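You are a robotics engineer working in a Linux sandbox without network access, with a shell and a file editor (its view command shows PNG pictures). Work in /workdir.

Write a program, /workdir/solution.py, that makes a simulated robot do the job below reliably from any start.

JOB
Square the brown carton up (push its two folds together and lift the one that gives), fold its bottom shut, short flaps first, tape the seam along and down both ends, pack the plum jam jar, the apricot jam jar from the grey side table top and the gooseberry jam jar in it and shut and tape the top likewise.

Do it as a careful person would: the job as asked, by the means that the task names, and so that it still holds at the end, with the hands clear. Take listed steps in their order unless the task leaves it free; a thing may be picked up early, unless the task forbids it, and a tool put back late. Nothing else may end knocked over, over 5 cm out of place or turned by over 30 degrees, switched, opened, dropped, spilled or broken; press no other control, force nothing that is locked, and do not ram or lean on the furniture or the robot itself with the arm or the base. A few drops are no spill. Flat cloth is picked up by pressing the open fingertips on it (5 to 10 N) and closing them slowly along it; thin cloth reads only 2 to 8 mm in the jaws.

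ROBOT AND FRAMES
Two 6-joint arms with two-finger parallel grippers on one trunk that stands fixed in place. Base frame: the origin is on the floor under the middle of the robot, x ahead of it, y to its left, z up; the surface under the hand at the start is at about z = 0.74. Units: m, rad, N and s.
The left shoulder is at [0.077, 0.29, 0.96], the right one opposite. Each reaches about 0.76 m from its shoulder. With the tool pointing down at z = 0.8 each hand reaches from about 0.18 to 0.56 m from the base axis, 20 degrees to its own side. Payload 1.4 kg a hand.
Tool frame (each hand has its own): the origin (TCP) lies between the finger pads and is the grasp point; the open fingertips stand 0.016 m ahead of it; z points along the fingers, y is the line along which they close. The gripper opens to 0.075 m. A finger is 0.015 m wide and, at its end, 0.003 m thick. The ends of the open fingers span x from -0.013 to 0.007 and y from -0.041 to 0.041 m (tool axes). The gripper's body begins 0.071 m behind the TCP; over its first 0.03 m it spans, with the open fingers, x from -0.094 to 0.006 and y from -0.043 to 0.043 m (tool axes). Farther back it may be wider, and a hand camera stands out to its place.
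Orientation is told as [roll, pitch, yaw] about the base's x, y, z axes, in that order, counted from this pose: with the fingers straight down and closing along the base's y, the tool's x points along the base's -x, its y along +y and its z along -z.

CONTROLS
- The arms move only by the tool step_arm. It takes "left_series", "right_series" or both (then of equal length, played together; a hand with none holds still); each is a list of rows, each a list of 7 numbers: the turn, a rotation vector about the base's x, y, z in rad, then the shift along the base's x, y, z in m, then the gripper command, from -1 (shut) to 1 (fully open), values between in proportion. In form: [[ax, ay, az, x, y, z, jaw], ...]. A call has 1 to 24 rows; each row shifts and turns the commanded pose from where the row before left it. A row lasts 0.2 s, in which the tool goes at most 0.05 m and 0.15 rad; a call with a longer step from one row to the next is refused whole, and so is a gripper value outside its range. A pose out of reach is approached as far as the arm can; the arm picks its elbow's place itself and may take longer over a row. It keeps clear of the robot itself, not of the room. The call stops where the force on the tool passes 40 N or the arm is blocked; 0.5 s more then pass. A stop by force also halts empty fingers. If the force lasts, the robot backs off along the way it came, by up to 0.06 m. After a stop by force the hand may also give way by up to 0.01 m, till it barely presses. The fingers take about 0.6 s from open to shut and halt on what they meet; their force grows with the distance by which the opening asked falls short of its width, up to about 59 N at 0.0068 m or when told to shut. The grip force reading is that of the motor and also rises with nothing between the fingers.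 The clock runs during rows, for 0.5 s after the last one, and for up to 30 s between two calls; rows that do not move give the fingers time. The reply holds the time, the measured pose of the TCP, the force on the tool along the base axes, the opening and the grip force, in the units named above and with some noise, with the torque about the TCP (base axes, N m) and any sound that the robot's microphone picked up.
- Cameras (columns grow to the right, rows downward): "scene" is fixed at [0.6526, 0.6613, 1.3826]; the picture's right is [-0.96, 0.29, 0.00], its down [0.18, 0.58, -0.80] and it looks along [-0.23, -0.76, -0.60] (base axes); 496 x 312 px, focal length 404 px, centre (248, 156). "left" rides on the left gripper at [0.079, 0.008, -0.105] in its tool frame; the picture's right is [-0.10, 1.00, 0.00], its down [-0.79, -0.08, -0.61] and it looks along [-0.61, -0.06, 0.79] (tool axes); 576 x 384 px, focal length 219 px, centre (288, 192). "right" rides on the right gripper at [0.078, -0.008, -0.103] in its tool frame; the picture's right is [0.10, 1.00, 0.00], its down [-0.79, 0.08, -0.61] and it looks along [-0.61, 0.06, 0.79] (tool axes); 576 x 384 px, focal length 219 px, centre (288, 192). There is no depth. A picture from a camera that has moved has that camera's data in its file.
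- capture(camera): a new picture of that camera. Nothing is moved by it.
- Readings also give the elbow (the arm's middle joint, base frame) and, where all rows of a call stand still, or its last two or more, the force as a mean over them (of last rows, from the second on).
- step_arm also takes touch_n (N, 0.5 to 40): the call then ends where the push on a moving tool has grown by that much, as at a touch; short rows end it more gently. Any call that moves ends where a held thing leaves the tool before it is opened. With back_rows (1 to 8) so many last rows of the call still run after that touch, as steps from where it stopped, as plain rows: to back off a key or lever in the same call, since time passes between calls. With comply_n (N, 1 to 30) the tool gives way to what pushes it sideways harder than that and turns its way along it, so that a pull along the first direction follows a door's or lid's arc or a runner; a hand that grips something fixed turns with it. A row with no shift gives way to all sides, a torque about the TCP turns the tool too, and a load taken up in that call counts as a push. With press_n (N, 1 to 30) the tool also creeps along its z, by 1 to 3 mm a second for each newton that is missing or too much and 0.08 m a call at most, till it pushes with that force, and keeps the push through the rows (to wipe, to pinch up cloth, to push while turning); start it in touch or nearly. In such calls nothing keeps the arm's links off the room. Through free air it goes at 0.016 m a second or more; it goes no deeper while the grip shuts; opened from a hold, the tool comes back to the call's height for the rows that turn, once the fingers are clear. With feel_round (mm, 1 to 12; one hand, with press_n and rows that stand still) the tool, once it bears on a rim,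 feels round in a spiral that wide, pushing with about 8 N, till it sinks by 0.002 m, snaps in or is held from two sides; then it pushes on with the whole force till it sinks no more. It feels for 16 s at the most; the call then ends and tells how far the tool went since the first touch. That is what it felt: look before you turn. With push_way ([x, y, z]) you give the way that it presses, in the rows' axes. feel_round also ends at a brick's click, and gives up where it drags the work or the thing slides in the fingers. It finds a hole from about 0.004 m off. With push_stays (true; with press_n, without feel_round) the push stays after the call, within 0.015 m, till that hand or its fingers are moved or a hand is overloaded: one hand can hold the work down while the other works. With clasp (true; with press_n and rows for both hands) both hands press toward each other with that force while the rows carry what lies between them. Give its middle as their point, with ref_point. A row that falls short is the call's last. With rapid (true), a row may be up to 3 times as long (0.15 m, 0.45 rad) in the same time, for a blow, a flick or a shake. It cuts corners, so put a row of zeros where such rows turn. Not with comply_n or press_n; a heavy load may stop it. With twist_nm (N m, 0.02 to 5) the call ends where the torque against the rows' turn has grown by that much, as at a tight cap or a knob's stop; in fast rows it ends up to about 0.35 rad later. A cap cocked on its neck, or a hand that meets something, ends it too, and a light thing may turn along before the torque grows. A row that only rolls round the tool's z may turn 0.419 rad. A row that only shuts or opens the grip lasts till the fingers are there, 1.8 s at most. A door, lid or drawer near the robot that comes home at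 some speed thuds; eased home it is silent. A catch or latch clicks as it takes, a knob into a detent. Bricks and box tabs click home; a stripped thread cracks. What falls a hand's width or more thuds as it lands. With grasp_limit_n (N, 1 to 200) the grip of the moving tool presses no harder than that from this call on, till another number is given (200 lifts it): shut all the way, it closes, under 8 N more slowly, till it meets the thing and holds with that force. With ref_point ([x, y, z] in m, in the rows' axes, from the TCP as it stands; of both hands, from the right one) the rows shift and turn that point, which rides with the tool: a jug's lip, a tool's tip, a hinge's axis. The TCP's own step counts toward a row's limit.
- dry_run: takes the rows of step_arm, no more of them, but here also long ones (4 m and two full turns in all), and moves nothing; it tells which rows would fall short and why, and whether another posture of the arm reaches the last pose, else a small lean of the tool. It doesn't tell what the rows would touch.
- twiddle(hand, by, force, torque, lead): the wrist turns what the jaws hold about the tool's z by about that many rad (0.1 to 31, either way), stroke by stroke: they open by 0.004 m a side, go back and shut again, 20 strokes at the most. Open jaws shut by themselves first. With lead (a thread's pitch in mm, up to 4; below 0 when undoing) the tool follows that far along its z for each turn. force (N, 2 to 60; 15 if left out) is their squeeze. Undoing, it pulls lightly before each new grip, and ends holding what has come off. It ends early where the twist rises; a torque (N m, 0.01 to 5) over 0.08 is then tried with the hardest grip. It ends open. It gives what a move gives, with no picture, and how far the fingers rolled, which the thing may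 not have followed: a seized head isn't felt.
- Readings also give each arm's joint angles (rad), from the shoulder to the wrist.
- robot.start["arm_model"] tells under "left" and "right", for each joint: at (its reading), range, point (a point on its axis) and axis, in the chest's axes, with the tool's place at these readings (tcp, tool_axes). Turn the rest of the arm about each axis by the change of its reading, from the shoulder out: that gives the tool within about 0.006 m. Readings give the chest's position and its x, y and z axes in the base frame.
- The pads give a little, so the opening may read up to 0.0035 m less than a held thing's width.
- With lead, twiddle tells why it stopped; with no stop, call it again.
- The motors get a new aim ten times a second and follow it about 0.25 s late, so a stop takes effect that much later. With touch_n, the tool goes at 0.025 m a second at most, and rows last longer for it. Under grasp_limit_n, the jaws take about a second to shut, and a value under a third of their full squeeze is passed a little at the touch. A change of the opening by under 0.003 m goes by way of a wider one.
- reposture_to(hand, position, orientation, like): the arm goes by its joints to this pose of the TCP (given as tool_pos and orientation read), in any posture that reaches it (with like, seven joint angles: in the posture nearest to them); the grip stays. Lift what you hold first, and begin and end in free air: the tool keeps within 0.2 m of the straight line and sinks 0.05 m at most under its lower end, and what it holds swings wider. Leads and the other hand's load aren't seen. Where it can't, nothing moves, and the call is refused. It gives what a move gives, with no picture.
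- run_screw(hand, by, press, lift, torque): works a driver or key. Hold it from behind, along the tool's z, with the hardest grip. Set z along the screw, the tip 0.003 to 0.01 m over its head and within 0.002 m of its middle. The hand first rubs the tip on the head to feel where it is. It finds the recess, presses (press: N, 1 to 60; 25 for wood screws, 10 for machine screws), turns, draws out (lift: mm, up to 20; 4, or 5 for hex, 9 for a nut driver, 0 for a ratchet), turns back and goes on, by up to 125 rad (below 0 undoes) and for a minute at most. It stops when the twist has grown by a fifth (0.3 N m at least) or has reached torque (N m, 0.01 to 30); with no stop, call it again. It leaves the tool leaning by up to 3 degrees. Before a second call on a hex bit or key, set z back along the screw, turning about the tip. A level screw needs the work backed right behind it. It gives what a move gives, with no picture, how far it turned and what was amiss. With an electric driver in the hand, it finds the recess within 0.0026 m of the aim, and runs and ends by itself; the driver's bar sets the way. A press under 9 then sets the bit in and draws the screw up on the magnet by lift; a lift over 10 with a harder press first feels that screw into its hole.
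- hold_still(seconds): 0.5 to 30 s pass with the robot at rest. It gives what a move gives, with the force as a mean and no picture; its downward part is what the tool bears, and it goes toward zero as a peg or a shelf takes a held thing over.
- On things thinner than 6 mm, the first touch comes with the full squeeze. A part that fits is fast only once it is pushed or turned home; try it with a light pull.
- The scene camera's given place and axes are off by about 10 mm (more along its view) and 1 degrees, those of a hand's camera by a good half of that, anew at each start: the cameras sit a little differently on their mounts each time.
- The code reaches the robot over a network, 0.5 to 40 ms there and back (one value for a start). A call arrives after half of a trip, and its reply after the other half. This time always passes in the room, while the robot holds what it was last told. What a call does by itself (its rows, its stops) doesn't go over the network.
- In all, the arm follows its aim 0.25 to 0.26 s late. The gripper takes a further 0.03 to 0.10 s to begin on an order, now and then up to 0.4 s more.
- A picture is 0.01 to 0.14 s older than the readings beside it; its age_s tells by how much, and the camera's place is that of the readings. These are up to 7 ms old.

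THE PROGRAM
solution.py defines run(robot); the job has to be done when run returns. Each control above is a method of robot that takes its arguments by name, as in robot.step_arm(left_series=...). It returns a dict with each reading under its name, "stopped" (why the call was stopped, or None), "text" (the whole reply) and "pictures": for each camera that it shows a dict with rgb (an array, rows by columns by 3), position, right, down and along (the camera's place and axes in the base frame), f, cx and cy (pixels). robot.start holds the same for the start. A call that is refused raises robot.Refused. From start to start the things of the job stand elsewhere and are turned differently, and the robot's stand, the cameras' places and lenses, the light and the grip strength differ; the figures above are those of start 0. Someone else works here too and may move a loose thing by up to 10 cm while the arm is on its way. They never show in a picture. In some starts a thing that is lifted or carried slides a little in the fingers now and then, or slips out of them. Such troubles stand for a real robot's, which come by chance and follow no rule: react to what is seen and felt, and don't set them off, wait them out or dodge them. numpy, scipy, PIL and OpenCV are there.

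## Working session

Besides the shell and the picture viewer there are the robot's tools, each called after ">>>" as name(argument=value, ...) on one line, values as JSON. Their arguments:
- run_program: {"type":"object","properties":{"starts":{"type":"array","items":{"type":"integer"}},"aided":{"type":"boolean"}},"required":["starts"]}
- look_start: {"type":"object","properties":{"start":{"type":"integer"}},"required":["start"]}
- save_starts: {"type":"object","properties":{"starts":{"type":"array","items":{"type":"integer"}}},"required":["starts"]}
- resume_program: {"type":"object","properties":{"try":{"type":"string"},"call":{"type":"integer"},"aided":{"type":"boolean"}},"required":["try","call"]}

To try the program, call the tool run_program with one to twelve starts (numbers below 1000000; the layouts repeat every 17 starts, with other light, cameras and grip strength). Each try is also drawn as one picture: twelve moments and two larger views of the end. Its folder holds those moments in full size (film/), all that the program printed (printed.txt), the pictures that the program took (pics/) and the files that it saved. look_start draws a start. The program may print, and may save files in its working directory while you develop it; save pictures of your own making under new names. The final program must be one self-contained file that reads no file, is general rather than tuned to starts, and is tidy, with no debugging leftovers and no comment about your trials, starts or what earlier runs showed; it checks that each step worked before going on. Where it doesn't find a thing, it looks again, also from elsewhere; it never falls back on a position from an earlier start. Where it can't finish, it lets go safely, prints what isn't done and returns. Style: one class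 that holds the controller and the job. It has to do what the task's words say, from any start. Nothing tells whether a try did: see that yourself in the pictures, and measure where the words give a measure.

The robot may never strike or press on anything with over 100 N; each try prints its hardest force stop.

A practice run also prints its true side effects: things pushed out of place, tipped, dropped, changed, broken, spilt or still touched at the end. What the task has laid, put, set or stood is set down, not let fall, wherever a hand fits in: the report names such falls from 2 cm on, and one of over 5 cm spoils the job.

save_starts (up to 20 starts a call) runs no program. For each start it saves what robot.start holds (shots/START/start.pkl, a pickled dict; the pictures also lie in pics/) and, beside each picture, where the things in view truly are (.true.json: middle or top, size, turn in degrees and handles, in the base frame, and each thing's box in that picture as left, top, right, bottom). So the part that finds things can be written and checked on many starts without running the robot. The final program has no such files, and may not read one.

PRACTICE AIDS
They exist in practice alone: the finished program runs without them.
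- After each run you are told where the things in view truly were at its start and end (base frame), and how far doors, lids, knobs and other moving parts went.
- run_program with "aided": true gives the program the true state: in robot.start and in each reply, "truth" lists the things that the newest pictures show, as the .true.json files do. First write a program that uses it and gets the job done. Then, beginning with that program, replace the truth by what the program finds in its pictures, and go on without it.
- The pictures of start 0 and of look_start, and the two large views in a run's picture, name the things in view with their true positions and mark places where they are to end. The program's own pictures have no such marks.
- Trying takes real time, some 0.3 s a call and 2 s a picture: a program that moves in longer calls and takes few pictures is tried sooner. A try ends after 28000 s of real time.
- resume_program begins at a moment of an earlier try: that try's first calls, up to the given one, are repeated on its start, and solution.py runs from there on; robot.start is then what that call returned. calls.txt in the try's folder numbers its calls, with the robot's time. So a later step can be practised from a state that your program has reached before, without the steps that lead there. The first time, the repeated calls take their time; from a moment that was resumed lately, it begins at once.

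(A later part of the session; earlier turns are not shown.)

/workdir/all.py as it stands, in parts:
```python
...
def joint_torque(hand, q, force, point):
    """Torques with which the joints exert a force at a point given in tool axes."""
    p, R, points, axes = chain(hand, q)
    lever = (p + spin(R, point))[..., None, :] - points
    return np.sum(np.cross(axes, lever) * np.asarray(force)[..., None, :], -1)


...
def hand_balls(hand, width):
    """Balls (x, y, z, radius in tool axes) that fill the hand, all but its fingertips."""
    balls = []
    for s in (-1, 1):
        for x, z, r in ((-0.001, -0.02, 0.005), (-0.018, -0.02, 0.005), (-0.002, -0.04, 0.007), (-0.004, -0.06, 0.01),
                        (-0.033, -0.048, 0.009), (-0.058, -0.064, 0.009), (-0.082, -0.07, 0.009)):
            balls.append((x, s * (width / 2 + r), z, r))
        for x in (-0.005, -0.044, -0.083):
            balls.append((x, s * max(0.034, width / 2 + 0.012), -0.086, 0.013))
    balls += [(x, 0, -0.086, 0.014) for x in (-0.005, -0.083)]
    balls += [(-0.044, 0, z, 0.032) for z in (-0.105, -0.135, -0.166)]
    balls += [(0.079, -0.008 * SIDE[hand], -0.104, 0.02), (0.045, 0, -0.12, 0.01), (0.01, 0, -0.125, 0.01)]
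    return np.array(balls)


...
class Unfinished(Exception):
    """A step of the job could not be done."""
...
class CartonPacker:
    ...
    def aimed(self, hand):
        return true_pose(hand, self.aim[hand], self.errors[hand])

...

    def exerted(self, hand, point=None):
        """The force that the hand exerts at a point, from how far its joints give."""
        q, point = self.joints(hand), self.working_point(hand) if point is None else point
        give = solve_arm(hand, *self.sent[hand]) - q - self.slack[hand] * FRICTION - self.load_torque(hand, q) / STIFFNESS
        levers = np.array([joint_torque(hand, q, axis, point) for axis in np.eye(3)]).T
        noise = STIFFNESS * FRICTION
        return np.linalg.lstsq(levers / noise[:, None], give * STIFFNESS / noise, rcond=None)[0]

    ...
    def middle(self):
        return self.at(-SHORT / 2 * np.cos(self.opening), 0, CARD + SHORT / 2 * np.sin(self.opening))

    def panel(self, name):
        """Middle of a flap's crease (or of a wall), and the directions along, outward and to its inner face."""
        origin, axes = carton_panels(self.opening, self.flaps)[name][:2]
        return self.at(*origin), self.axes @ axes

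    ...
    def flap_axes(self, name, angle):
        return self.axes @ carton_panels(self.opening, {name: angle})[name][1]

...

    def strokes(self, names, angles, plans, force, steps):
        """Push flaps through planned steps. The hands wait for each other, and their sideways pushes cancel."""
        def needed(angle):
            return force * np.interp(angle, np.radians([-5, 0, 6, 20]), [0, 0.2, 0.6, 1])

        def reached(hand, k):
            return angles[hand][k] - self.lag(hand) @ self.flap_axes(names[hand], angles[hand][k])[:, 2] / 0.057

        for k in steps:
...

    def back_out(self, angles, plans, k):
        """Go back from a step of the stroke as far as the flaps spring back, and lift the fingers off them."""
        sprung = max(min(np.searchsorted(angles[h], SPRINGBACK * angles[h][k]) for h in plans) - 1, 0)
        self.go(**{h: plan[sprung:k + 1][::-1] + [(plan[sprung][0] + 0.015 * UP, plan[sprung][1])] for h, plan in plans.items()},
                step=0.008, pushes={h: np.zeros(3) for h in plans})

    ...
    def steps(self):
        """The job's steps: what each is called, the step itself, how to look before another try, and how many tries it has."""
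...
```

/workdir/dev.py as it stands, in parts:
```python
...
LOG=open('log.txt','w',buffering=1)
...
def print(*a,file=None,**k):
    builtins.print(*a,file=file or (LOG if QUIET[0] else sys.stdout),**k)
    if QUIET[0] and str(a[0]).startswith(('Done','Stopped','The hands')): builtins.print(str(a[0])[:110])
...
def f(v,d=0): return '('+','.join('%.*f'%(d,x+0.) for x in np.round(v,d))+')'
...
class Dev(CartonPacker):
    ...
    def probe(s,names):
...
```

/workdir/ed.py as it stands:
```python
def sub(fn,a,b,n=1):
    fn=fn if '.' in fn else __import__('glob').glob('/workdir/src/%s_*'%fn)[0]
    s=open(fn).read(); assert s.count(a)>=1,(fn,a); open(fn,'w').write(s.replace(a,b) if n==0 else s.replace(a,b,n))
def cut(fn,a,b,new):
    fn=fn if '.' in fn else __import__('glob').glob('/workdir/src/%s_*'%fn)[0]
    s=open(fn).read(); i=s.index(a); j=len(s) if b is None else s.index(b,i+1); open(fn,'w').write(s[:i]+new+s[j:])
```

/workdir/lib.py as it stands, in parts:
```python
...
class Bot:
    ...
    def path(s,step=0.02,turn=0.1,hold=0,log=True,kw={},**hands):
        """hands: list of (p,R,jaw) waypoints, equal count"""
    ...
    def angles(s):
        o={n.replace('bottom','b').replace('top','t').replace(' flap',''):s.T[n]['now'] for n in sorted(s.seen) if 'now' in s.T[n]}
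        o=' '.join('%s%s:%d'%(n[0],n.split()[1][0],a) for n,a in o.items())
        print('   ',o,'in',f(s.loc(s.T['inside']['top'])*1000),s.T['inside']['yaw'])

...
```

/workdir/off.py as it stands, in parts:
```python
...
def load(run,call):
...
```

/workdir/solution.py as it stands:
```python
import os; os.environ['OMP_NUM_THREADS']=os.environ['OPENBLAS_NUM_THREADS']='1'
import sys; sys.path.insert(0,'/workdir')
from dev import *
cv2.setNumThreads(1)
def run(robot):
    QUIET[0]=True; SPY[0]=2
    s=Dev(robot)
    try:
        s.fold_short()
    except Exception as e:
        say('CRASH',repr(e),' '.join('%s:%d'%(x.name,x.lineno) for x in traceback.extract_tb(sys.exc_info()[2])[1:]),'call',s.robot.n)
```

```bash
cd /workdir; cat src/ca_*.py
```

```text
    # ------------------------------------------------------------ finding things

    def spot_flat(self, views):
        """Search the table for the flat carton, a tan sheet with something else all round. Tells whether it showed."""
        x, y, angle = grid(np.arange(0.1, 0.75, 0.02), np.arange(-0.55, 0.55, 0.02), np.arange(0, 2.8, 0.14))
        middles, axes = np.column_stack([x, y, TABLE + 0 * x]), turn(angle[:, None] * UP) * (1, -1, 1)
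        sheet = np.transpose(grid(np.linspace(-0.155, 0.155, 6), np.linspace(-0.103, 0.103, 4), [0.01]))
        beside = np.vstack([np.transpose(grid(np.linspace(-0.15, 0.15, 4), (-0.135, 0.135), [0.0])),
                            np.transpose(grid((-0.187, 0.187), np.linspace(-0.1, 0.1, 3), [0.0]))])
        inner, outer = (sum(votes(v, 'card', middles[:, None] + marks @ np.swapaxes(axes, 1, 2)) for v in views) for marks in (sheet, beside))
        i = np.argmax(inner - 0.7 * outer)
        self.origin, self.axes, self.opening = middles[i] + 0.07 * axes[i, :, 0], axes[i], FLAT; print('spot flat %.2f %.2f'%(inner[i],outer[i]))
        return inner[i] > 0.4 and outer[i] < 0 and self.fit_carton(views) > 0.85

    def spot_leaflet(self, views):
        """Search behind the flat carton for the leaflet, by its drawings. Tells whether it showed."""
        def match(feet, angles):
            axes = np.swapaxes(turn(angles[..., None] * UP), -1, -2)
            return sum(votes(v, 'card', feet[..., None, :] + DRAWINGS @ axes)
                       - 0.7 * votes(v, 'card', feet[..., None, :] + PAPER @ axes) for v in views)

        along, behind, angle = grid(np.arange(-0.35, 0.25, 0.015), np.arange(0.08, 0.36, 0.015), np.arange(-0.6, 0.61, 0.08))
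        feet, angle = self.origin + np.column_stack([along, behind, 0 * along]) @ self.axes.T, angle + bearing(-self.axes[:, 0])
        i = match(feet, angle).argmax()
        score, x = climb(lambda x: match(feet[i] + np.r_[x[:2], 0], angle[i] + x[2]), vec(0.01, 0.01, 0.05), self.random, 0.1)
        self.note_leaflet(feet[i] + np.r_[x[:2], 0], turn((angle[i] + x[2]) * UP)); print('spot leaflet %.2f'%score)
        return score > 0.7

    def spot_edge(self, views):
        """Find the table's near edge: the line before the leaflet at which the pale top ends in most views."""
        foot, axes = self.leaflet
        depth, slope = grid(np.arange(0.26, 0.46, 0.002), np.arange(-0.1, 0.101, 0.01))
        x, score = np.linspace(-0.45, 0.3, 50), 0
        lines = foot + x[:, None] * axes[:, 0] + (slope[:, None] * x - depth[:, None])[..., None] * axes[:, 1]
        for view in views:
            pixels = np.array([project(view, lines + side * axes[:, 1]) for side in (0.003, -0.003)])
            grey, strength = sample(view['grey'], pixels) + 1, sample(view['strength'], pixels)
            plain = in_sight(view, pixels).all(0) & (grey[0] > 80) & (grey[1] > 55) & (strength[0] < 0.16)
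            score += (plain * np.minimum(np.abs(np.log(grey[0] / grey[1])) + strength[1] - strength[0], 0.2)).mean(1)
        i = score.argmax(); print('edge %.3f %.2f %.2f'%(depth[i],slope[i],score[i]))
        A = turn(slope[i] * UP) @ axes
        self.note_edge(foot - depth[i] * axes[:, 1] - 0.39 * A[:, 0], A)

    def find_counter(self):
        """Find the counter's face: of the lines along it that show from all sides, the nearest."""
        corner, axes = self.edge
        top = corner + (COUNTER - TABLE) * UP
        back, slope = grid(np.arange(0, 0.14, 0.002), np.arange(-0.06, 0.061, 0.015))
        y, views, scores = np.linspace(-0.05, -0.25, 40), [], []
        lines = top + (slope[:, None] * y - back[:, None])[..., None] * axes[:, 0] + y[:, None] * axes[:, 1]
        for _ in range(3):
            views.append(self.look_at('left', disc(top + axes @ vec(-0.06, -0.12, 0), 0.1, 8), views))
            pixels = np.array([project(views[-1], lines + side * axes[:, 0]) for side in (-0.003, 0.003)])
            grey, strength = sample(views[-1]['grey'], pixels) + 1, sample(views[-1]['strength'], pixels)
            plain = in_sight(views[-1], pixels).all(0) & (grey[0] > 80)
            scores.append((plain * np.minimum(np.abs(np.log(grey[0] / grey[1])) + np.abs(strength[1] - strength[0]), 0.2)).mean(1))
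        score = np.median(scores, 0); print('counter',f(np.max(scores,1),2),'%.2f'%score.max(),back[score.argmax()])
        if score.max() > 0.08:
            self.note_edge(corner - back[score > 0.8 * score.max()].min() * axes[:, 0], axes)

    def spot_gun(self, views):
        """Search the table for the tape gun, by its red hub and handle. Tells whether it showed."""
        x, y = grid(np.arange(-0.1, 0.8, 0.008), np.arange(-0.8, 0.8, 0.008))
        hubs = np.column_stack([x, y, GUN_LEVEL + 0.025 + 0 * x])
        hubs = hubs[np.abs(((hubs - self.leaflet[0]) @ self.leaflet[1])[:, 1] + 0.12) < 0.27]
        red = sum(votes(v, 'red', hubs[:, None] + disc(0, 0.024, 8)) for v in views)
        orange = sum(votes(v, 'apricot', hubs[:, None] + disc(0, 0.046, 8)) for v in views)
        hub = hubs[np.minimum(red, 2 * orange).argmax()]
        axes = turn(np.arange(0, 2 * np.pi, 0.08)[:, None] * UP)
        middles = hub - axes @ ROLL - 0.025 * UP
        handles = middles[:, None] + np.linspace((-0.14, -0.018, 0.012), (-0.035, -0.018, 0.012), 8) @ np.swapaxes(axes, 1, 2)
        i = sum(np.maximum(votes(v, 'red', handles), 0) for v in views).argmax()

        def placed(x):
            A = turn(x[2] * UP) @ axes[i]
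            return hub + np.r_[x[:2], -0.025] - A @ ROLL, A

        def parts(x):
            middle, A = placed(x)
            return [middle + part @ A.T for part in RED_PARTS]

        x = climb(lambda x: covered(views, 'red', parts(x)), vec(0.006, 0.006, 0.06), self.random)[1]
        sure = [agreement(views, 'red', [part]) for part in parts(x)]; self.sure=sure
        if sure[0] > 0.75:
            self.note_gun(*placed(x))
        return min(sure) > 0.75

    def spot_jar(self, name, views):
        """Search the table for a standing jar: a yellow lid over jam of its colour. Tells whether it showed."""
        x, y = grid(*[np.arange(-0.8, 0.8, 0.007)] * 2)
        feet = self.leaflet[0] + np.column_stack([x, y, 0 * x])[np.abs(y + 0.12) < 0.27] @ self.leaflet[1].T
        for other in set(self.jars) - {name}:
            feet = feet[np.linalg.norm(feet - self.jars[other], axis=1) > 0.035]
        lid = sum(votes(v, 'lid', feet[:, None] + disc((JAR_HEIGHT - 0.002) * UP, 0.017, 8)) for v in views)
        feet, lid = feet[lid > 0.4], lid[lid > 0.4]
        jam = np.array([agreement(views, name, [np.vstack([disc(foot + z * UP, JAR_RADIUS, 8) for z in (0, 0.05)])]) for foot in feet])
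        jam = np.minimum(jam, 0.3) + 0.12 * (np.linalg.norm(feet - self.jars.get(name, 0), axis=1) < 0.025)
        if max(jam, default=0) < 0.1:
            return False
        foot = feet[np.argmax(lid * jam)]; self.sure=(lid[np.argmax(lid*jam)],max(jam))
        shape = np.vstack([disc(z * UP, LID_RADIUS, 24) for z in (JAR_HEIGHT - LID_HEIGHT, JAR_HEIGHT)])
        glancing = [v for v in views if unit(v['place'] - foot - JAR_HEIGHT * UP)[2] < 0.35]

        def score(by):
            return covered(views, 'lid', [foot + by + shape]) - covered(glancing, 'lid', [foot + by + shape[24:]]) - 2e6 * by[2] ** 2

        by = climb(score, vec(0.006, 0.006, 0.003), self.random)[1]
        if agreement(views, 'lid', [foot + by + shape]) < 0.6:
            return False
        self.note_jar(name, foot + by)
        return True

    def unmasked(self, view):
        """The view without the word of the pixels that may show the counter, whose wood has the card's colour."""
        if self.edge is None:
            return view
        corner, axes = self.edge
        image, place = evidence(view, 'card'), (view['place'] - corner) @ axes
        way = rays(view, np.dstack(np.meshgrid(*map(np.arange, image.shape[::-1])))) @ axes
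        hit = place + way * (-place[0] / np.minimum(way[..., :1], -1e-6))
        image[(hit[..., 1] < 0.02) & (np.abs(hit[..., 2] + 0.3) < 0.47) & (way[..., 0] < 0)] = 0
        return view

    def fit_carton(self, views):
        """Fit the carton's place, its squareness and, if it stands, its upper flaps to views. Returns how well they agree."""
        middle, axes, opening, flaps = self.middle(), self.axes, self.opening, dict(self.flaps)
        free = [(wall, 'top' if axes[2, 1] > 0 else 'bottom') for wall in WALLS] if abs(axes[2, 1]) > 0.7 else []

        def pieces(x):
            self.opening = opening + x[3] if min(opening, opening + x[3]) > 0.12 else FLAT
            self.flaps.update({name: min(flaps.get(name, 0.0) + change, np.pi / 2) for name, change in zip(free, x[4:])})
            self.axes, self.origin = turn(x[2] * UP) @ axes, np.zeros(3)
            corners = self.corners()
            self.origin = np.r_[(middle - self.middle())[:2] + x[:2], TABLE - corners[:, 2].min()]
            return (self.origin + corners).reshape(-1, 8, 3)

        def score(x):
            seen = covered(views, 'card', pieces(x))
            return seen - 800 * np.abs(x[4:]).sum() - 1000 * self.square * np.log1p(((self.opening - SQUARE) / 0.03) ** 2)

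        x, steps = np.zeros(4 + len(free)), vec(0.012, 0.012, 0.08, 0.08, *[0.2] * len(free))
        x[:4] = climb(lambda pose: score(np.r_[pose, x[4:]]), steps[:4], self.random, 0.15)[1]
        for k, name in enumerate(free, 4):
            x = max([x] + [np.r_[x[:k], a - flaps.get(name, 0.0), x[k + 1:]] for a in np.arange(-0.35, 1.6, 0.12)], key=score)
        x = x + climb(lambda more: score(x + more), 0.4 * steps, self.random, 0.06)[1]
        return agreement(views, 'card', pieces(x))

    def spot_carton(self, views):
        """Find the carton near where it should be, else lying in any way within a hand's length. Tells whether it showed."""
        origin, axes, opening, flaps, middle = self.origin, self.axes, self.opening, dict(self.flaps), self.middle()
        sure = self.fit_carton(views); print('     fit %.3f'%sure)
        if sure > 0.92:
            return True
        ways = [(s * axis, opening) for axis in axes.T for s in (1, -1)] if self.square else [(UP, a) for a in (FLAT, 0.4, 0.9, 1.5)]
        x, y, angle = grid(*[np.arange(-0.12, 0.121, 0.03)] * 2, np.arange(-1.5, 1.6, 0.3) if self.square else (-0.5, -0.25, 0, 0.25, 0.5))
        shifts, turns, fits = np.column_stack([x, y, 0 * x]) + middle, turn(angle[:, None] * UP), []
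        for up, self.opening in ways:
            self.flaps, self.origin = dict(flaps), np.zeros(3)
            self.axes = turn(np.arccos(np.clip(up[2], -1, 1)) * unit(np.cross(up + 1e-6 * axes[:, 0], UP))) @ axes
            corners = self.corners() - self.middle()
            shifts[:, 2] = TABLE - corners[:, 2].min()
            hull = corners[ConvexHull(corners).vertices]
            i = np.argmax([covered(views, 'card', [shift + hull @ M.T]) for shift, M in zip(shifts, turns)])
            self.origin, self.axes = shifts[i] - turns[i] @ self.middle(), turns[i] @ self.axes
            sure = self.fit_carton(views)
            fits.append((covered(views, 'card', self.corners().reshape(-1, 8, 3)) * (sure > 0.92), self.origin, self.axes, self.opening, self.flaps)); print('     class',f(up),'%.2f %.3f %d'%(self.opening,sure,fits[-1][0]))
        score, *state = max(fits, key=lambda fit: fit[0])
        self.origin, self.axes, self.opening, self.flaps = state if score > 0 else (origin, axes, opening, flaps)
        return score > 0

    def seek(self, what, spot, marks, hands):
        """Look for a thing where it should be; failing that, from other places and with the scene camera."""
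        views = []
        for hand in hands * (6 // len(hands)):
            if len(views) == 4:
                spot([self.look('scene')])
            wider = 0.06 * disc(0, 1, 4)[:, None] * (len(views) >= 2)
            views.append(self.look_at(hand, np.vstack(marks() + wider), views[-3:]))
            if len(views) >= len(hands) and spot(views[-2:]):
                return
        raise Unfinished(f'{what} is not to be seen')

    def refind_carton(self, hands=HANDS):
        self.seek('the carton', self.spot_carton, lambda: self.corners()[::5], hands)

    def refind_gun(self):
        self.seek('the tape gun', self.spot_gun, lambda: self.gun[0] + GUN_BALLS[:, :3] @ self.gun[1].T, ('right',))

    def refind_jar(self, name, hand):
        """Look for a jar, first from where the hand is. Returns how far it is from where it was."""
        was = self.jars.get(name, self.leaflet[0] + self.leaflet[1] @ vec(-0.35, -0.18, 0))
        if not self.spot_jar(name, [self.look(hand)]):
            self.seek(f'the {name} jar', lambda views: self.spot_jar(name, views),
                      lambda: disc(self.jars.get(name, was) + 0.03 * UP, 0.08, 6), (hand, OTHER[hand]))
        return np.linalg.norm((self.jars[name] - was)[:2])

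    def confirm(self, what, hand, colour, pieces, strays):
        """Make sure, just before the touch, that a thing has not been moved."""
        view = self.look(hand)
        values = evidence(view, colour)[outline(view, pieces) > 0]; print('     confirm',what,hand,len(values),'%.2f'%(np.sum(values<-0.5)/(np.sum(np.abs(values)>0.5)+200)))
        if np.sum(values < -0.5) > strays * (np.sum(np.abs(values) > 0.5) + 200):
            raise Slipped(f'{what} is not where it was')

    def confirm_carton(self, hand):
        self.confirm('the carton', hand, 'card', self.corners().reshape(-1, 8, 3), 0.2)

    def confirm_gun(self, hand):
        self.confirm('the tape gun', hand, 'red', [self.gun[0] + part @ self.gun[1].T for part in RED_PARTS], 0.4)

    def find_things(self):
        """Find the carton and the leaflet roughly, calibrate the arms on the carton, then find all things well."""
        self.origin, self.obstacles = None, {'unseen': lambda P: P[..., 2] - TABLE - 0.18}
        views = [coloured(self.raw_view(self.robot.start, 'scene'))] if self.reply is self.robot.start else [self.look('scene')]
        for hand, side in product(HANDS * 2, (-0.2, 0.2)):
            if any(self.spot_flat([v]) for v in views[::-1]) and any(self.spot_leaflet([v]) for v in views[::-1]):
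                break
            self.origin = None
            self.park(OTHER[hand])
            views += [self.look_at(hand, disc(vec(0.45, side, TABLE), 0.2, 8), views), self.look('scene')]
        else:
            self.origin = None
            raise Unfinished('the carton and its leaflet are not to be seen')
        self.obstacles['unseen'] = lambda P: np.minimum(P[..., 2] - TABLE - 0.065, self.obstacles['leaflet'](P) - 0.02)
        self.park('left')
        close = []
        for hand in ('right', 'left'):
            close += self.survey(hand, 8)
            self.park(hand)
        agreeing = np.reshape(self.calibrate(close), (2, -1)); print('calib',f(agreeing[0]),f(agreeing[1]))
        if np.sort(agreeing)[:, 2].min() < 40:
            raise Unfinished('the views of the flat carton do not agree')
        close = [self.placed(view, self.errors[view['name']]) for view in close]
        self.spot_leaflet(close)
        self.spot_edge(close)
        views = [views[0], self.look('scene')]
        if not any(self.spot_gun(some) for some in (close, views)) and self.gun is None:
            self.note_gun(self.leaflet[0] + self.leaflet[1] @ vec(0.33, -0.15, GUN_LEVEL - TABLE), self.leaflet[1])
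        for name in JARS:
            if not any(self.spot_jar(name, some) for some in (close, views)):
                self.refind_jar(name, 'left')
        self.refind_gun()
        self.find_counter()
        self.park('left')
        del self.obstacles['unseen']
        self.note_strip()
        self.plan_station()
```

```bash
cd /workdir; cp -r src bak/src_0520; cat > /tmp/e.py <<'EOF'
import sys; sys.path.insert(0,'/workdir')
from ed import *
cut('e','    def strokes(','    def back_out(','''    def flap_pushes(self, names, angles, force):
        """The pushes that hold flaps at some angles. Those of two hands cancel, so that the carton stays put."""
        pushes = {h: force * np.interp(angles[h], np.radians([-5, 0, 6, 20]), [0, 0.2, 0.6, 1]) * self.flap_axes(names[h], angles[h])[:, 2]
                  for h in names}
        if len(names) == 2:
            h = max(names, key=angles.get)
            out, limit = self.flap_axes(names[h], angles[h])[:, 1], 0.45 * np.linalg.norm(pushes[h])
            pushes[h] = pushes[h] + out * np.clip(-sum(pushes.values())[:2] @ out[:2] / (out[:2] @ out[:2] + 0.1), -limit, limit)
            levers = {h: self.aimed(h)[0] + self.aimed(h)[1] @ TIP - self.middle() for h in names}
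            twist = sum(np.cross(levers[h], pushes[h])[2] for h in names)
            apart = sum(abs(levers[h] @ self.panel(names[h][0])[1][:, 2]) for h in names)
            for h in names:
                limit = 0.3 * np.linalg.norm(pushes[h])
                pushes[h] = pushes[h] + np.cross(UP, self.panel(names[h][0])[1][:, 2]) * np.clip(twist / apart, -limit, limit)
        return pushes

    def strokes(self, names, angles, plans, force, steps):
        """Push flaps through planned steps. The hands wait for each other, and add to their pushes what they lag."""
        def reached(hand, k):
            return angles[hand][k] - self.lag(hand) @ self.flap_axes(names[hand], angles[hand][k])[:, 2] / 0.057

        extra = {h: np.zeros(3) for h in names}
        for k in steps:
            pushes = self.flap_pushes(names, {h: angles[h][k] for h in names}, force)
            for _ in range(6):
                self.go(**{h: plans[h][k:k + 1] for h in names}, step=0.004, pushes={h: pushes[h] + extra[h] for h in names})
                print('   ',k,*['%s %d>%d'%(h[0],np.degrees(angles[h][k]),np.degrees(reached(h,k)))+f(self.lag(h)@self.flap_axes(names[h],angles[h][k])*1000)+f(extra[h]@self.flap_axes(names[h],angles[h][k]),1) for h in names],file=LOG); self.probe(names)
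                for h in names:
                    extra[h] += 0.7 * self.missing_push(h)
                    extra[h] /= max(1, np.linalg.norm(extra[h]) / (0.9 * force + 2))
                if all(reached(h, k) > min(angles[h][k] - 0.08, 1.36) and np.linalg.norm(self.lag(h)) < 0.008 + (angles[h][k] > 1.36) for h in names):
                    break
            else:
                self.back_out(angles, {h: plans[h] for h in names}, k)
                raise Unfinished('a flap does not give')
            self.flaps.update({names[h]: SPRINGBACK * angles[h][k] for h in names})

''')
sub('c','''    def exerted(self''','''    def missing_push(self, hand):
        """The force with which the soft joints would make up for the fingertips' lag."""
        levers = np.array([joint_torque(hand, self.aim[hand], axis, TIP) for axis in np.eye(3)])
        return np.linalg.solve(levers / STIFFNESS @ levers.T + 0.001 * np.eye(3), self.lag(hand))

    def exerted(self''')
sub('a','''for z in (-0.105, -0.135, -0.166)]''','''for z in (-0.105, -0.135, -0.166, -0.195, -0.218)]''')
EOF
python /tmp/e.py; cat solution.py | tail -8
```

```text
cv2.setNumThreads(1)
def run(robot):
    QUIET[0]=True; SPY[0]=2
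    s=Dev(robot)
    try:
        s.fold_short()
    except Exception as e:
        say('CRASH',repr(e),' '.join('%s:%d'%(x.name,x.lineno) for x in traceback.extract_tb(sys.exc_info()[2])[1:]),'call',s.robot.n)
```

>>> resume_program(try="076_start8", call=228, aided=true)

```text
start 8: the program ran to its end; ended at 444 s after 50 calls; force stops 0; side effects: none; picture: runs/078_start8/film.png
truly, at the start (base frame, m): brown carton middle [0.428, -0.23, 0.742], turned -135.0 degrees; plum jam jar middle [0.544, -0.103, 0.771], turned -46.0 degrees; brown carton inside top [0.398, -0.2, 0.813], turned -135.0 degrees; apricot jam jar middle [0.622, -0.168, 0.771], turned 146.0 degrees; gooseberry jam jar middle [0.511, 0.038, 0.771], turned -129.0 degrees; brown carton back bottom flap middle [0.27, -0.269, 0.751], turned to 0.0 degrees (shut 90.0, open 0.0); brown carton back wall middle [0.329, -0.329, 0.751], turned to 178.0 degrees (shut 90.0, open 0.0); brown carton front bottom flap middle [0.369, -0.171, 0.742], turned to 0.0 degrees (shut 90.0, open 0.0); brown carton left bottom flap middle [0.393, -0.152, 0.748], turned to 0.0 degrees (shut 90.0, open 0.0); brown carton left wall middle [0.449, -0.209, 0.748], turned to 2.0 degrees (shut 90.0, open 0.0); brown carton back top flap middle [0.388, -0.388, 0.751], turned to 0.0 degrees (shut 90.0, open 0.0); brown carton front top flap middle [0.487, -0.289, 0.742], turned to 0.0 degrees (shut 90.0, open 0.0); brown carton left top flap middle [0.506, -0.265, 0.748], turned to 0.0 degrees (shut 90.0, open 0.0); dish cloth middle [0.628, 0.459, 0.915], its own corners [[0.589, 0.464, 0.901], [0.59, 0.39, 0.903], [0.731, 0.415, 0.901], [0.598, 0.585, 0.901]], 39% lying open; red tape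 gun middle [0.237, -0.546, 0.769], turned -39.0 degrees; carton leaflet middle [0.597, -0.498, 0.873], turned -135.0 degrees
truly, at the end (base frame, m): brown carton middle [0.499, -0.074, 0.859], turned 133.0 degrees; plum jam jar middle [0.711, -0.077, 0.771], turned -50.0 degrees; brown carton inside top [0.447, -0.123, 0.901], turned 133.0 degrees; apricot jam jar middle [0.66, 0.011, 0.771], turned 144.0 degrees; gooseberry jam jar middle [0.586, 0.079, 0.771], turned -113.0 degrees; brown carton left bottom flap middle [0.497, -0.176, 0.926], turned to 51.1 degrees (shut 90.0, open 0.0); brown carton right bottom flap middle [0.396, -0.069, 0.923], turned to 55.4 degrees (shut 90.0, open 0.0); brown carton back bottom flap middle [0.393, -0.17, 0.943], turned to 0.7 degrees (shut 90.0, open 0.0); brown carton front bottom flap middle [0.499, -0.074, 0.943], turned to 0.1 degrees (shut 90.0, open 0.0); brown carton right wall middle [0.376, -0.048, 0.859], turned to 88.8 degrees (shut 90.0, open 0.0); brown carton back wall middle [0.393, -0.17, 0.859], turned to 91.2 degrees (shut 90.0, open 0.0); brown carton right top flap middle [0.376, -0.048, 0.779], turned to -0.0 degrees (shut 90.0, open 0.0); brown carton front top flap middle [0.499, -0.074, 0.775], turned to 1.2 degrees (shut 90.0, open 0.0); carton leaflet middle [0.597, -0.498, 0.873], turned -135.0 degrees
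truly, parts that move: brown carton back bottom flap turns from 90 (shut) to 0 (open) degrees: 0 at the start, 0 to 0.7 on the way, 0.7 at the end; brown carton back wall turns from 90 (shut) to 0 (open) degrees: 178 at the start, 90.5 to 178 on the way, 91.2 at the end; brown carton front bottom flap turns from 90 (shut) to 0 (open) degrees: 0 at the start, 0 to 0.1 on the way, 0.1 at the end; brown carton left bottom flap turns from 90 (shut) to 0 (open) degrees: 0 at the start, 0 to 101.2 on the way, 51.1 at the end; brown carton left wall turns from 90 (shut) to 0 (open) degrees: 2 at the start, 2 to 89.5 on the way, 88.8 at the end; brown carton back top flap turns from 90 (shut) to 0 (open) degrees: 0 at the start, 0 to 0.1 on the way, 0.1 at the end; brown carton front top flap turns from 90 (shut) to 0 (open) degrees: 0 at the start, 0 to 1.3 on the way, 1.2 at the end; brown carton left top flap turns from 90 (shut) to 0 (open) degrees: 0 at the start, 0 to 0 on the way, 0 at the end
```

```bash
cd /workdir; grep -v 'truth' runs/078*/log.txt | cut -c1-200
```

```text
stroke right ('left', 'bottom') (0.0,-0.3,1.0)
stroke left ('right', 'bottom') (0.6,0.3,-1.0)
     confirm the carton left 41432 0.01
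    1 l 0>1(0,-1,-2)(0.0,0.0,0.0) r 0>2(0,1,-2)(0.0,0.0,0.0)
         l flap 1 outer(1,57,-1) inner(0,73,21) w26 give(-2,4,3,-20,-3,1)  r flap 2 outer(-5,54,-3) inner(-6,55,22) w26 give(6,-13,8,1,-8,5)
    2 l 6>8(1,-2,-2)(0.0,-0.1,-0.2) r 6>8(-1,1,-2)(0.0,0.2,-0.2)
         l flap 8 outer(0,58,-1) inner(-1,76,19) w26 give(-3,6,2,-52,0,8)  r flap 6 outer(-6,55,-2) inner(-7,58,23) w26 give(16,-13,13,17,-28,15)
    3 l 13>13(0,-2,-1)(0.1,-0.2,-0.3) r 13>12(-1,1,0)(0.0,0.2,-0.5)
         l flap 14 outer(1,58,-1) inner(0,78,17) w26 give(-1,13,-5,-53,4,10)  r flap 10 outer(-6,54,-2) inner(-6,59,24) w26 give(23,-10,13,30,-41,23)
    4 l 20>20(-1,-1,-1)(0.1,-0.3,-0.3) r 20>17(0,2,3)(-0.1,0.3,-0.5)
         l flap 20 outer(1,58,-1) inner(1,79,14) w26 give(0,14,3,-64,5,8)  r flap 14 outer(-6,54,-1) inner(-6,60,24) w26 give(27,-10,24,40,-64,26)
    5 l 28>26(1,-1,1)(0.1,-0.5,-0.3) r 28>23(0,2,5)(-0.1,0.5,-0.3)
         l flap 26 outer(0,58,-1) inner(-1,81,11) w26 give(-1,23,1,-50,6,10)  r flap 20 outer(-6,54,-2) inner(-7,62,23) w26 give(27,2,13,55,-78,26)
    5 l 28>27(0,-1,1)(0.1,-0.5,0.0) r 28>25(0,2,2)(-0.2,0.7,0.1)
         l flap 27 outer(1,58,-2) inner(0,81,11) w26 give(-1,23,2,-52,6,9)  r flap 22 outer(-5,54,-1) inner(-6,63,23) w26 give(26,2,10,58,-83,29)
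    6 l 37>38(0,0,-1)(0.1,-0.6,0.3) r 37>35(0,1,1)(-0.2,1.0,0.2)
         l flap 39 outer(0,57,-2) inner(-1,83,5) w26 give(-1,23,6,-35,8,8)  r flap 34 outer(-6,54,-3) inner(-6,68,19) w26 give(25,3,15,54,-79,26)
    7 l 47>47(0,1,-1)(0.2,-0.6,0.1) r 47>46(0,1,1)(-0.2,1.2,0.1)
         l flap 49 outer(0,56,-3) inner(-1,83,0) w26 give(-1,24,15,-26,5,3)  r flap 45 outer(-6,54,-3) inner(-6,72,16) w26 give(24,7,15,50,-68,25)
    8 l 58>58(-1,2,0)(0.2,-0.6,0.0) r 58>59(0,-1,-1)(-0.2,1.3,-0.1)
         l flap 60 outer(1,82,-5) inner(1,56,-4) w26 give(1,31,14,-2,6,-2)  r flap 59 outer(-6,55,-4) inner(-7,77,9) w26 give(18,4,25,34,-55,22)
    9 l 70>71(0,3,-1)(0.1,-0.4,0.2) r 70>69(-1,0,1)(-0.2,1.2,-0.5)
         l flap 73 outer(-1,80,-12) inner(0,55,-5) w26 give(0,32,19,14,6,-6)  r flap 69 outer(-6,54,-4) inner(-7,79,5) w26 give(17,7,27,23,-39,19)
    10 l 80>84(0,5,-5)(0.1,-0.1,0.2) r 80>79(-1,1,1)(-0.3,1.1,-0.6)
         l flap 87 outer(-1,76,-19) inner(-1,54,-6) w26 give(-2,34,16,40,0,-11)  r flap 80 outer(-6,54,-4) inner(-7,79,0) w26 give(12,5,32,9,-34,18)
    11 l 90>98(0,6,-8)(0.1,0.0,-0.1) r 90>88(-1,2,1)(-0.4,1.1,-0.7)
         l flap 101 outer(0,72,-24) inner(0,52,-6) w26 give(1,27,22,35,2,-9)  r flap 90 outer(-6,53,-4) inner(-7,79,-4) w26 give(9,13,28,2,-29,10)
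    12 l 99>106(1,6,-8)(0.1,0.1,-0.7) r 99>100(0,2,-1)(-0.5,1.2,-0.6)
         l flap 109 outer(-1,69,-27) inner(-1,53,-7) w26 give(1,26,24,30,-1,-9)  r flap 101 outer(-7,78,-9) inner(-6,53,-5) w26 give(6,20,23,-1,-27,4)
```

```bash
cd /workdir; for r in runs/076*; do echo == $r; grep -n -A0 '     tape ' $r/log.txt | sed 's/ \+/ /g' | tr '\n' ';'; echo; done; cat vw.py mont.py
```

```text
== runs/076_start0
198: tape left 12 0.87 1.00 0.63;199: tape left 6 1.00 1.00 0.63;200: tape right 12 0.80 0.50 0.10;--;380: tape left 12 0.99 1.00 0.56;381: tape left 6 1.00 0.93 0.56;382: tape right 12 0.51 0.93 0.34;383: tape right 6 0.99 1.00 0.34;
== runs/076_start1
275: tape left 12 0.29 1.00 0.63;--;346: tape left 12 0.98 0.98 0.31;347: tape left 6 1.00 1.00 0.31;348: tape right 12 1.00 0.13 0.17;
== runs/076_start10

== runs/076_start13
284: tape left 12 0.71 1.00 0.51;285: tape left 6 1.00 1.00 0.51;286: tape right 12 1.00 0.40 0.29;287: tape right 6 0.07 1.00 0.29;--;358: tape left 12 0.75 1.00 0.75;359: tape left 6 1.00 1.00 0.75;360: tape right 12 0.30 0.00 0.32;361: tape right 6 0.23 0.43 0.32;
== runs/076_start14
195: tape left 12 1.00 1.00 0.64;196: tape left 6 1.00 1.00 0.64;197: tape right 12 1.00 0.23 0.19;
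== runs/076_start15
205: tape left 12 0.17 1.00 0.55;--;278: tape left 12 0.64 1.00 0.64;279: tape left 6 1.00 1.00 0.64;280: tape right 12 0.96 0.27 0.24;281: tape right 6 0.00 1.00 0.24;--;352: tape left 12 0.99 1.00 0.40;353: tape left 6 1.00 1.00 0.40;354: tape right 12 0.95 0.27 0.17;--;518: tape left 12 1.00 1.00 0.40;519: tape left 6 1.00 1.00 0.40;520: tape right 12 0.94 0.35 0.28;521: tape right 6 0.00 1.00 0.28;--;593: tape left 12 1.00 1.00 0.33;594: tape left 6 0.50 1.00 0.33;595: tape right 12 1.00 0.03 0.37;596: tape right 6 0.89 0.80 0.37;
== runs/076_start16
200: tape left 12 0.85 1.00 0.33;201: tape left 6 1.00 0.63 0.33;202: tape right 12 0.82 0.52 0.20;203: tape right 6 0.00 1.00 0.20;--;316: tape left 12 0.56 1.00 0.46;317: tape left 6 1.00 1.00 0.46;318: tape right 12 1.00 0.55 -0.01;
== runs/076_start2

== runs/076_start5
226: tape left 12 1.00 1.00 0.68;227: tape left 6 1.00 1.00 0.68;228: tape right 12 0.78 0.28 0.44;229: tape right 6 1.00 1.00 0.44;
== runs/076_start7
202: tape left 12 0.98 1.00 0.66;203: tape left 6 1.00 1.00 0.66;204: tape right 12 1.00 0.65 0.21;205: tape right 6 0.00 1.00 0.21;--;277: tape left 12 0.80 0.85 0.60;278: tape left 6 1.00 1.00 0.60;279: tape right 12 1.00 0.43 0.30;280: tape right 6 0.19 1.00 0.30;--;351: tape left 12 0.69 1.00 0.60;352: tape left 6 1.00 1.00 0.60;353: tape right 12 1.00 0.58 0.21;354: tape right 6 0.00 1.00 0.21;--;427: tape left 12 1.00 1.00 0.41;428: tape left 6 1.00 1.00 0.41;429: tape right 12 1.00 0.25 0.17;
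== runs/076_start8

== runs/076_start9

import sys,pickle,glob,cv2,numpy as np
run='/workdir/runs/'+sys.argv[1]; out=[]
for c in sys.argv[2:]:
    d=pickle.load(open('%s/view_%04d.pkl'%(run,int(c)),'rb')); fn='/tmp/%s_%s.png'%(c,d['view']['name']); cv2.imwrite(fn,d['view']['rgb'][...,::-1]); out.append(fn)
print(' '.join(out))
import sys
from PIL import Image, ImageDraw
def mont(files,out,cols=2,scale=1.0,crop=None):
    ims=[Image.open(f).convert('RGB') for f in files]
    if crop: ims=[i.crop(crop) for i in ims]
    ims=[i.resize((int(i.width*scale),int(i.height*scale)),Image.LANCZOS) for i in ims]
    w=max(i.width for i in ims);h=max(i.height for i in ims)
    rows=(len(ims)+cols-1)//cols
    W=Image.new('RGB',(w*cols,h*rows))
    for k,i in enumerate(ims):
        ImageDraw.Draw(i).text((3,3),files[k].split('/')[-1],fill=(255,0,255))
        W.paste(i,((k%cols)*w,(k//cols)*h))
    W.save(out)
if __name__=='__main__':
    crop=None
    a=sys.argv[1:]
    if a[0].startswith('crop='): crop=tuple(int(x) for x in a.pop(0)[5:].split(','))
    mont(a[2:],'v/m.png',int(a[0]),float(a[1]),crop)
```

```bash
cd /workdir; cat > t38.py <<'EOF'
import sys,pickle,glob,cv2,numpy as np
fs=[]
for r in sys.argv[1:]:
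    run,idx=r.split(':'); k=0
    for fn in sorted(glob.glob('/workdir/runs/%s/view_*.pkl'%run)):
        d=pickle.load(open(fn,'rb'))
        if 'check_tape' in d['stack'] and 'refind_carton' not in d['stack']:
            if str(k) in idx.split(','):
                o='/tmp/%s_%s.png'%(run[4:],fn[-8:-4]); cv2.imwrite(o,d['view']['rgb'][...,::-1]); fs.append(o)
            k+=1
print(' '.join(fs))
EOF
python mont.py crop=60,0,516,260 3 1.3 $(python t38.py 076_start7:0,1,3 076_start15:0,3,7 076_start1:0 076_start13:1,3)
```

```text
(no output)
```

View /workdir/v/m.png

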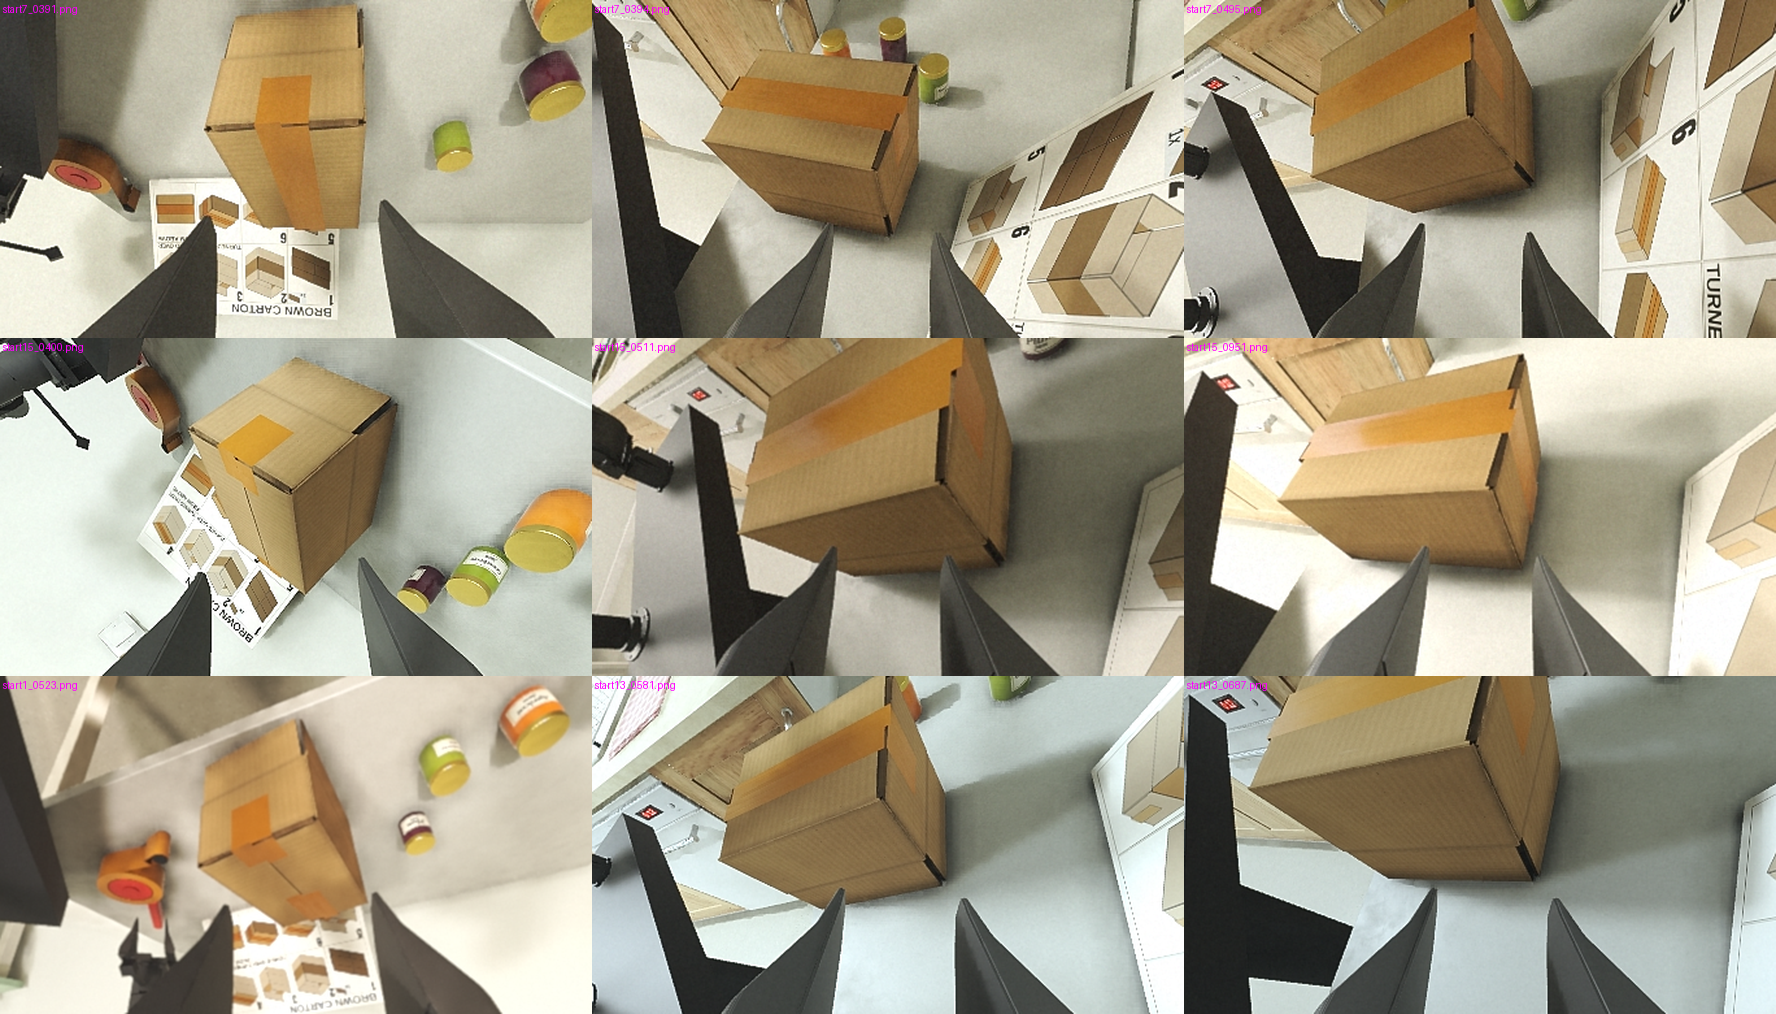

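```bash
cd /workdir; python mont.py crop=60,0,516,260 3 1.1 $(python t38.py 076_start15:1,2 076_start1:1,2,3 076_start16:1)
```

```text
(no output)
```

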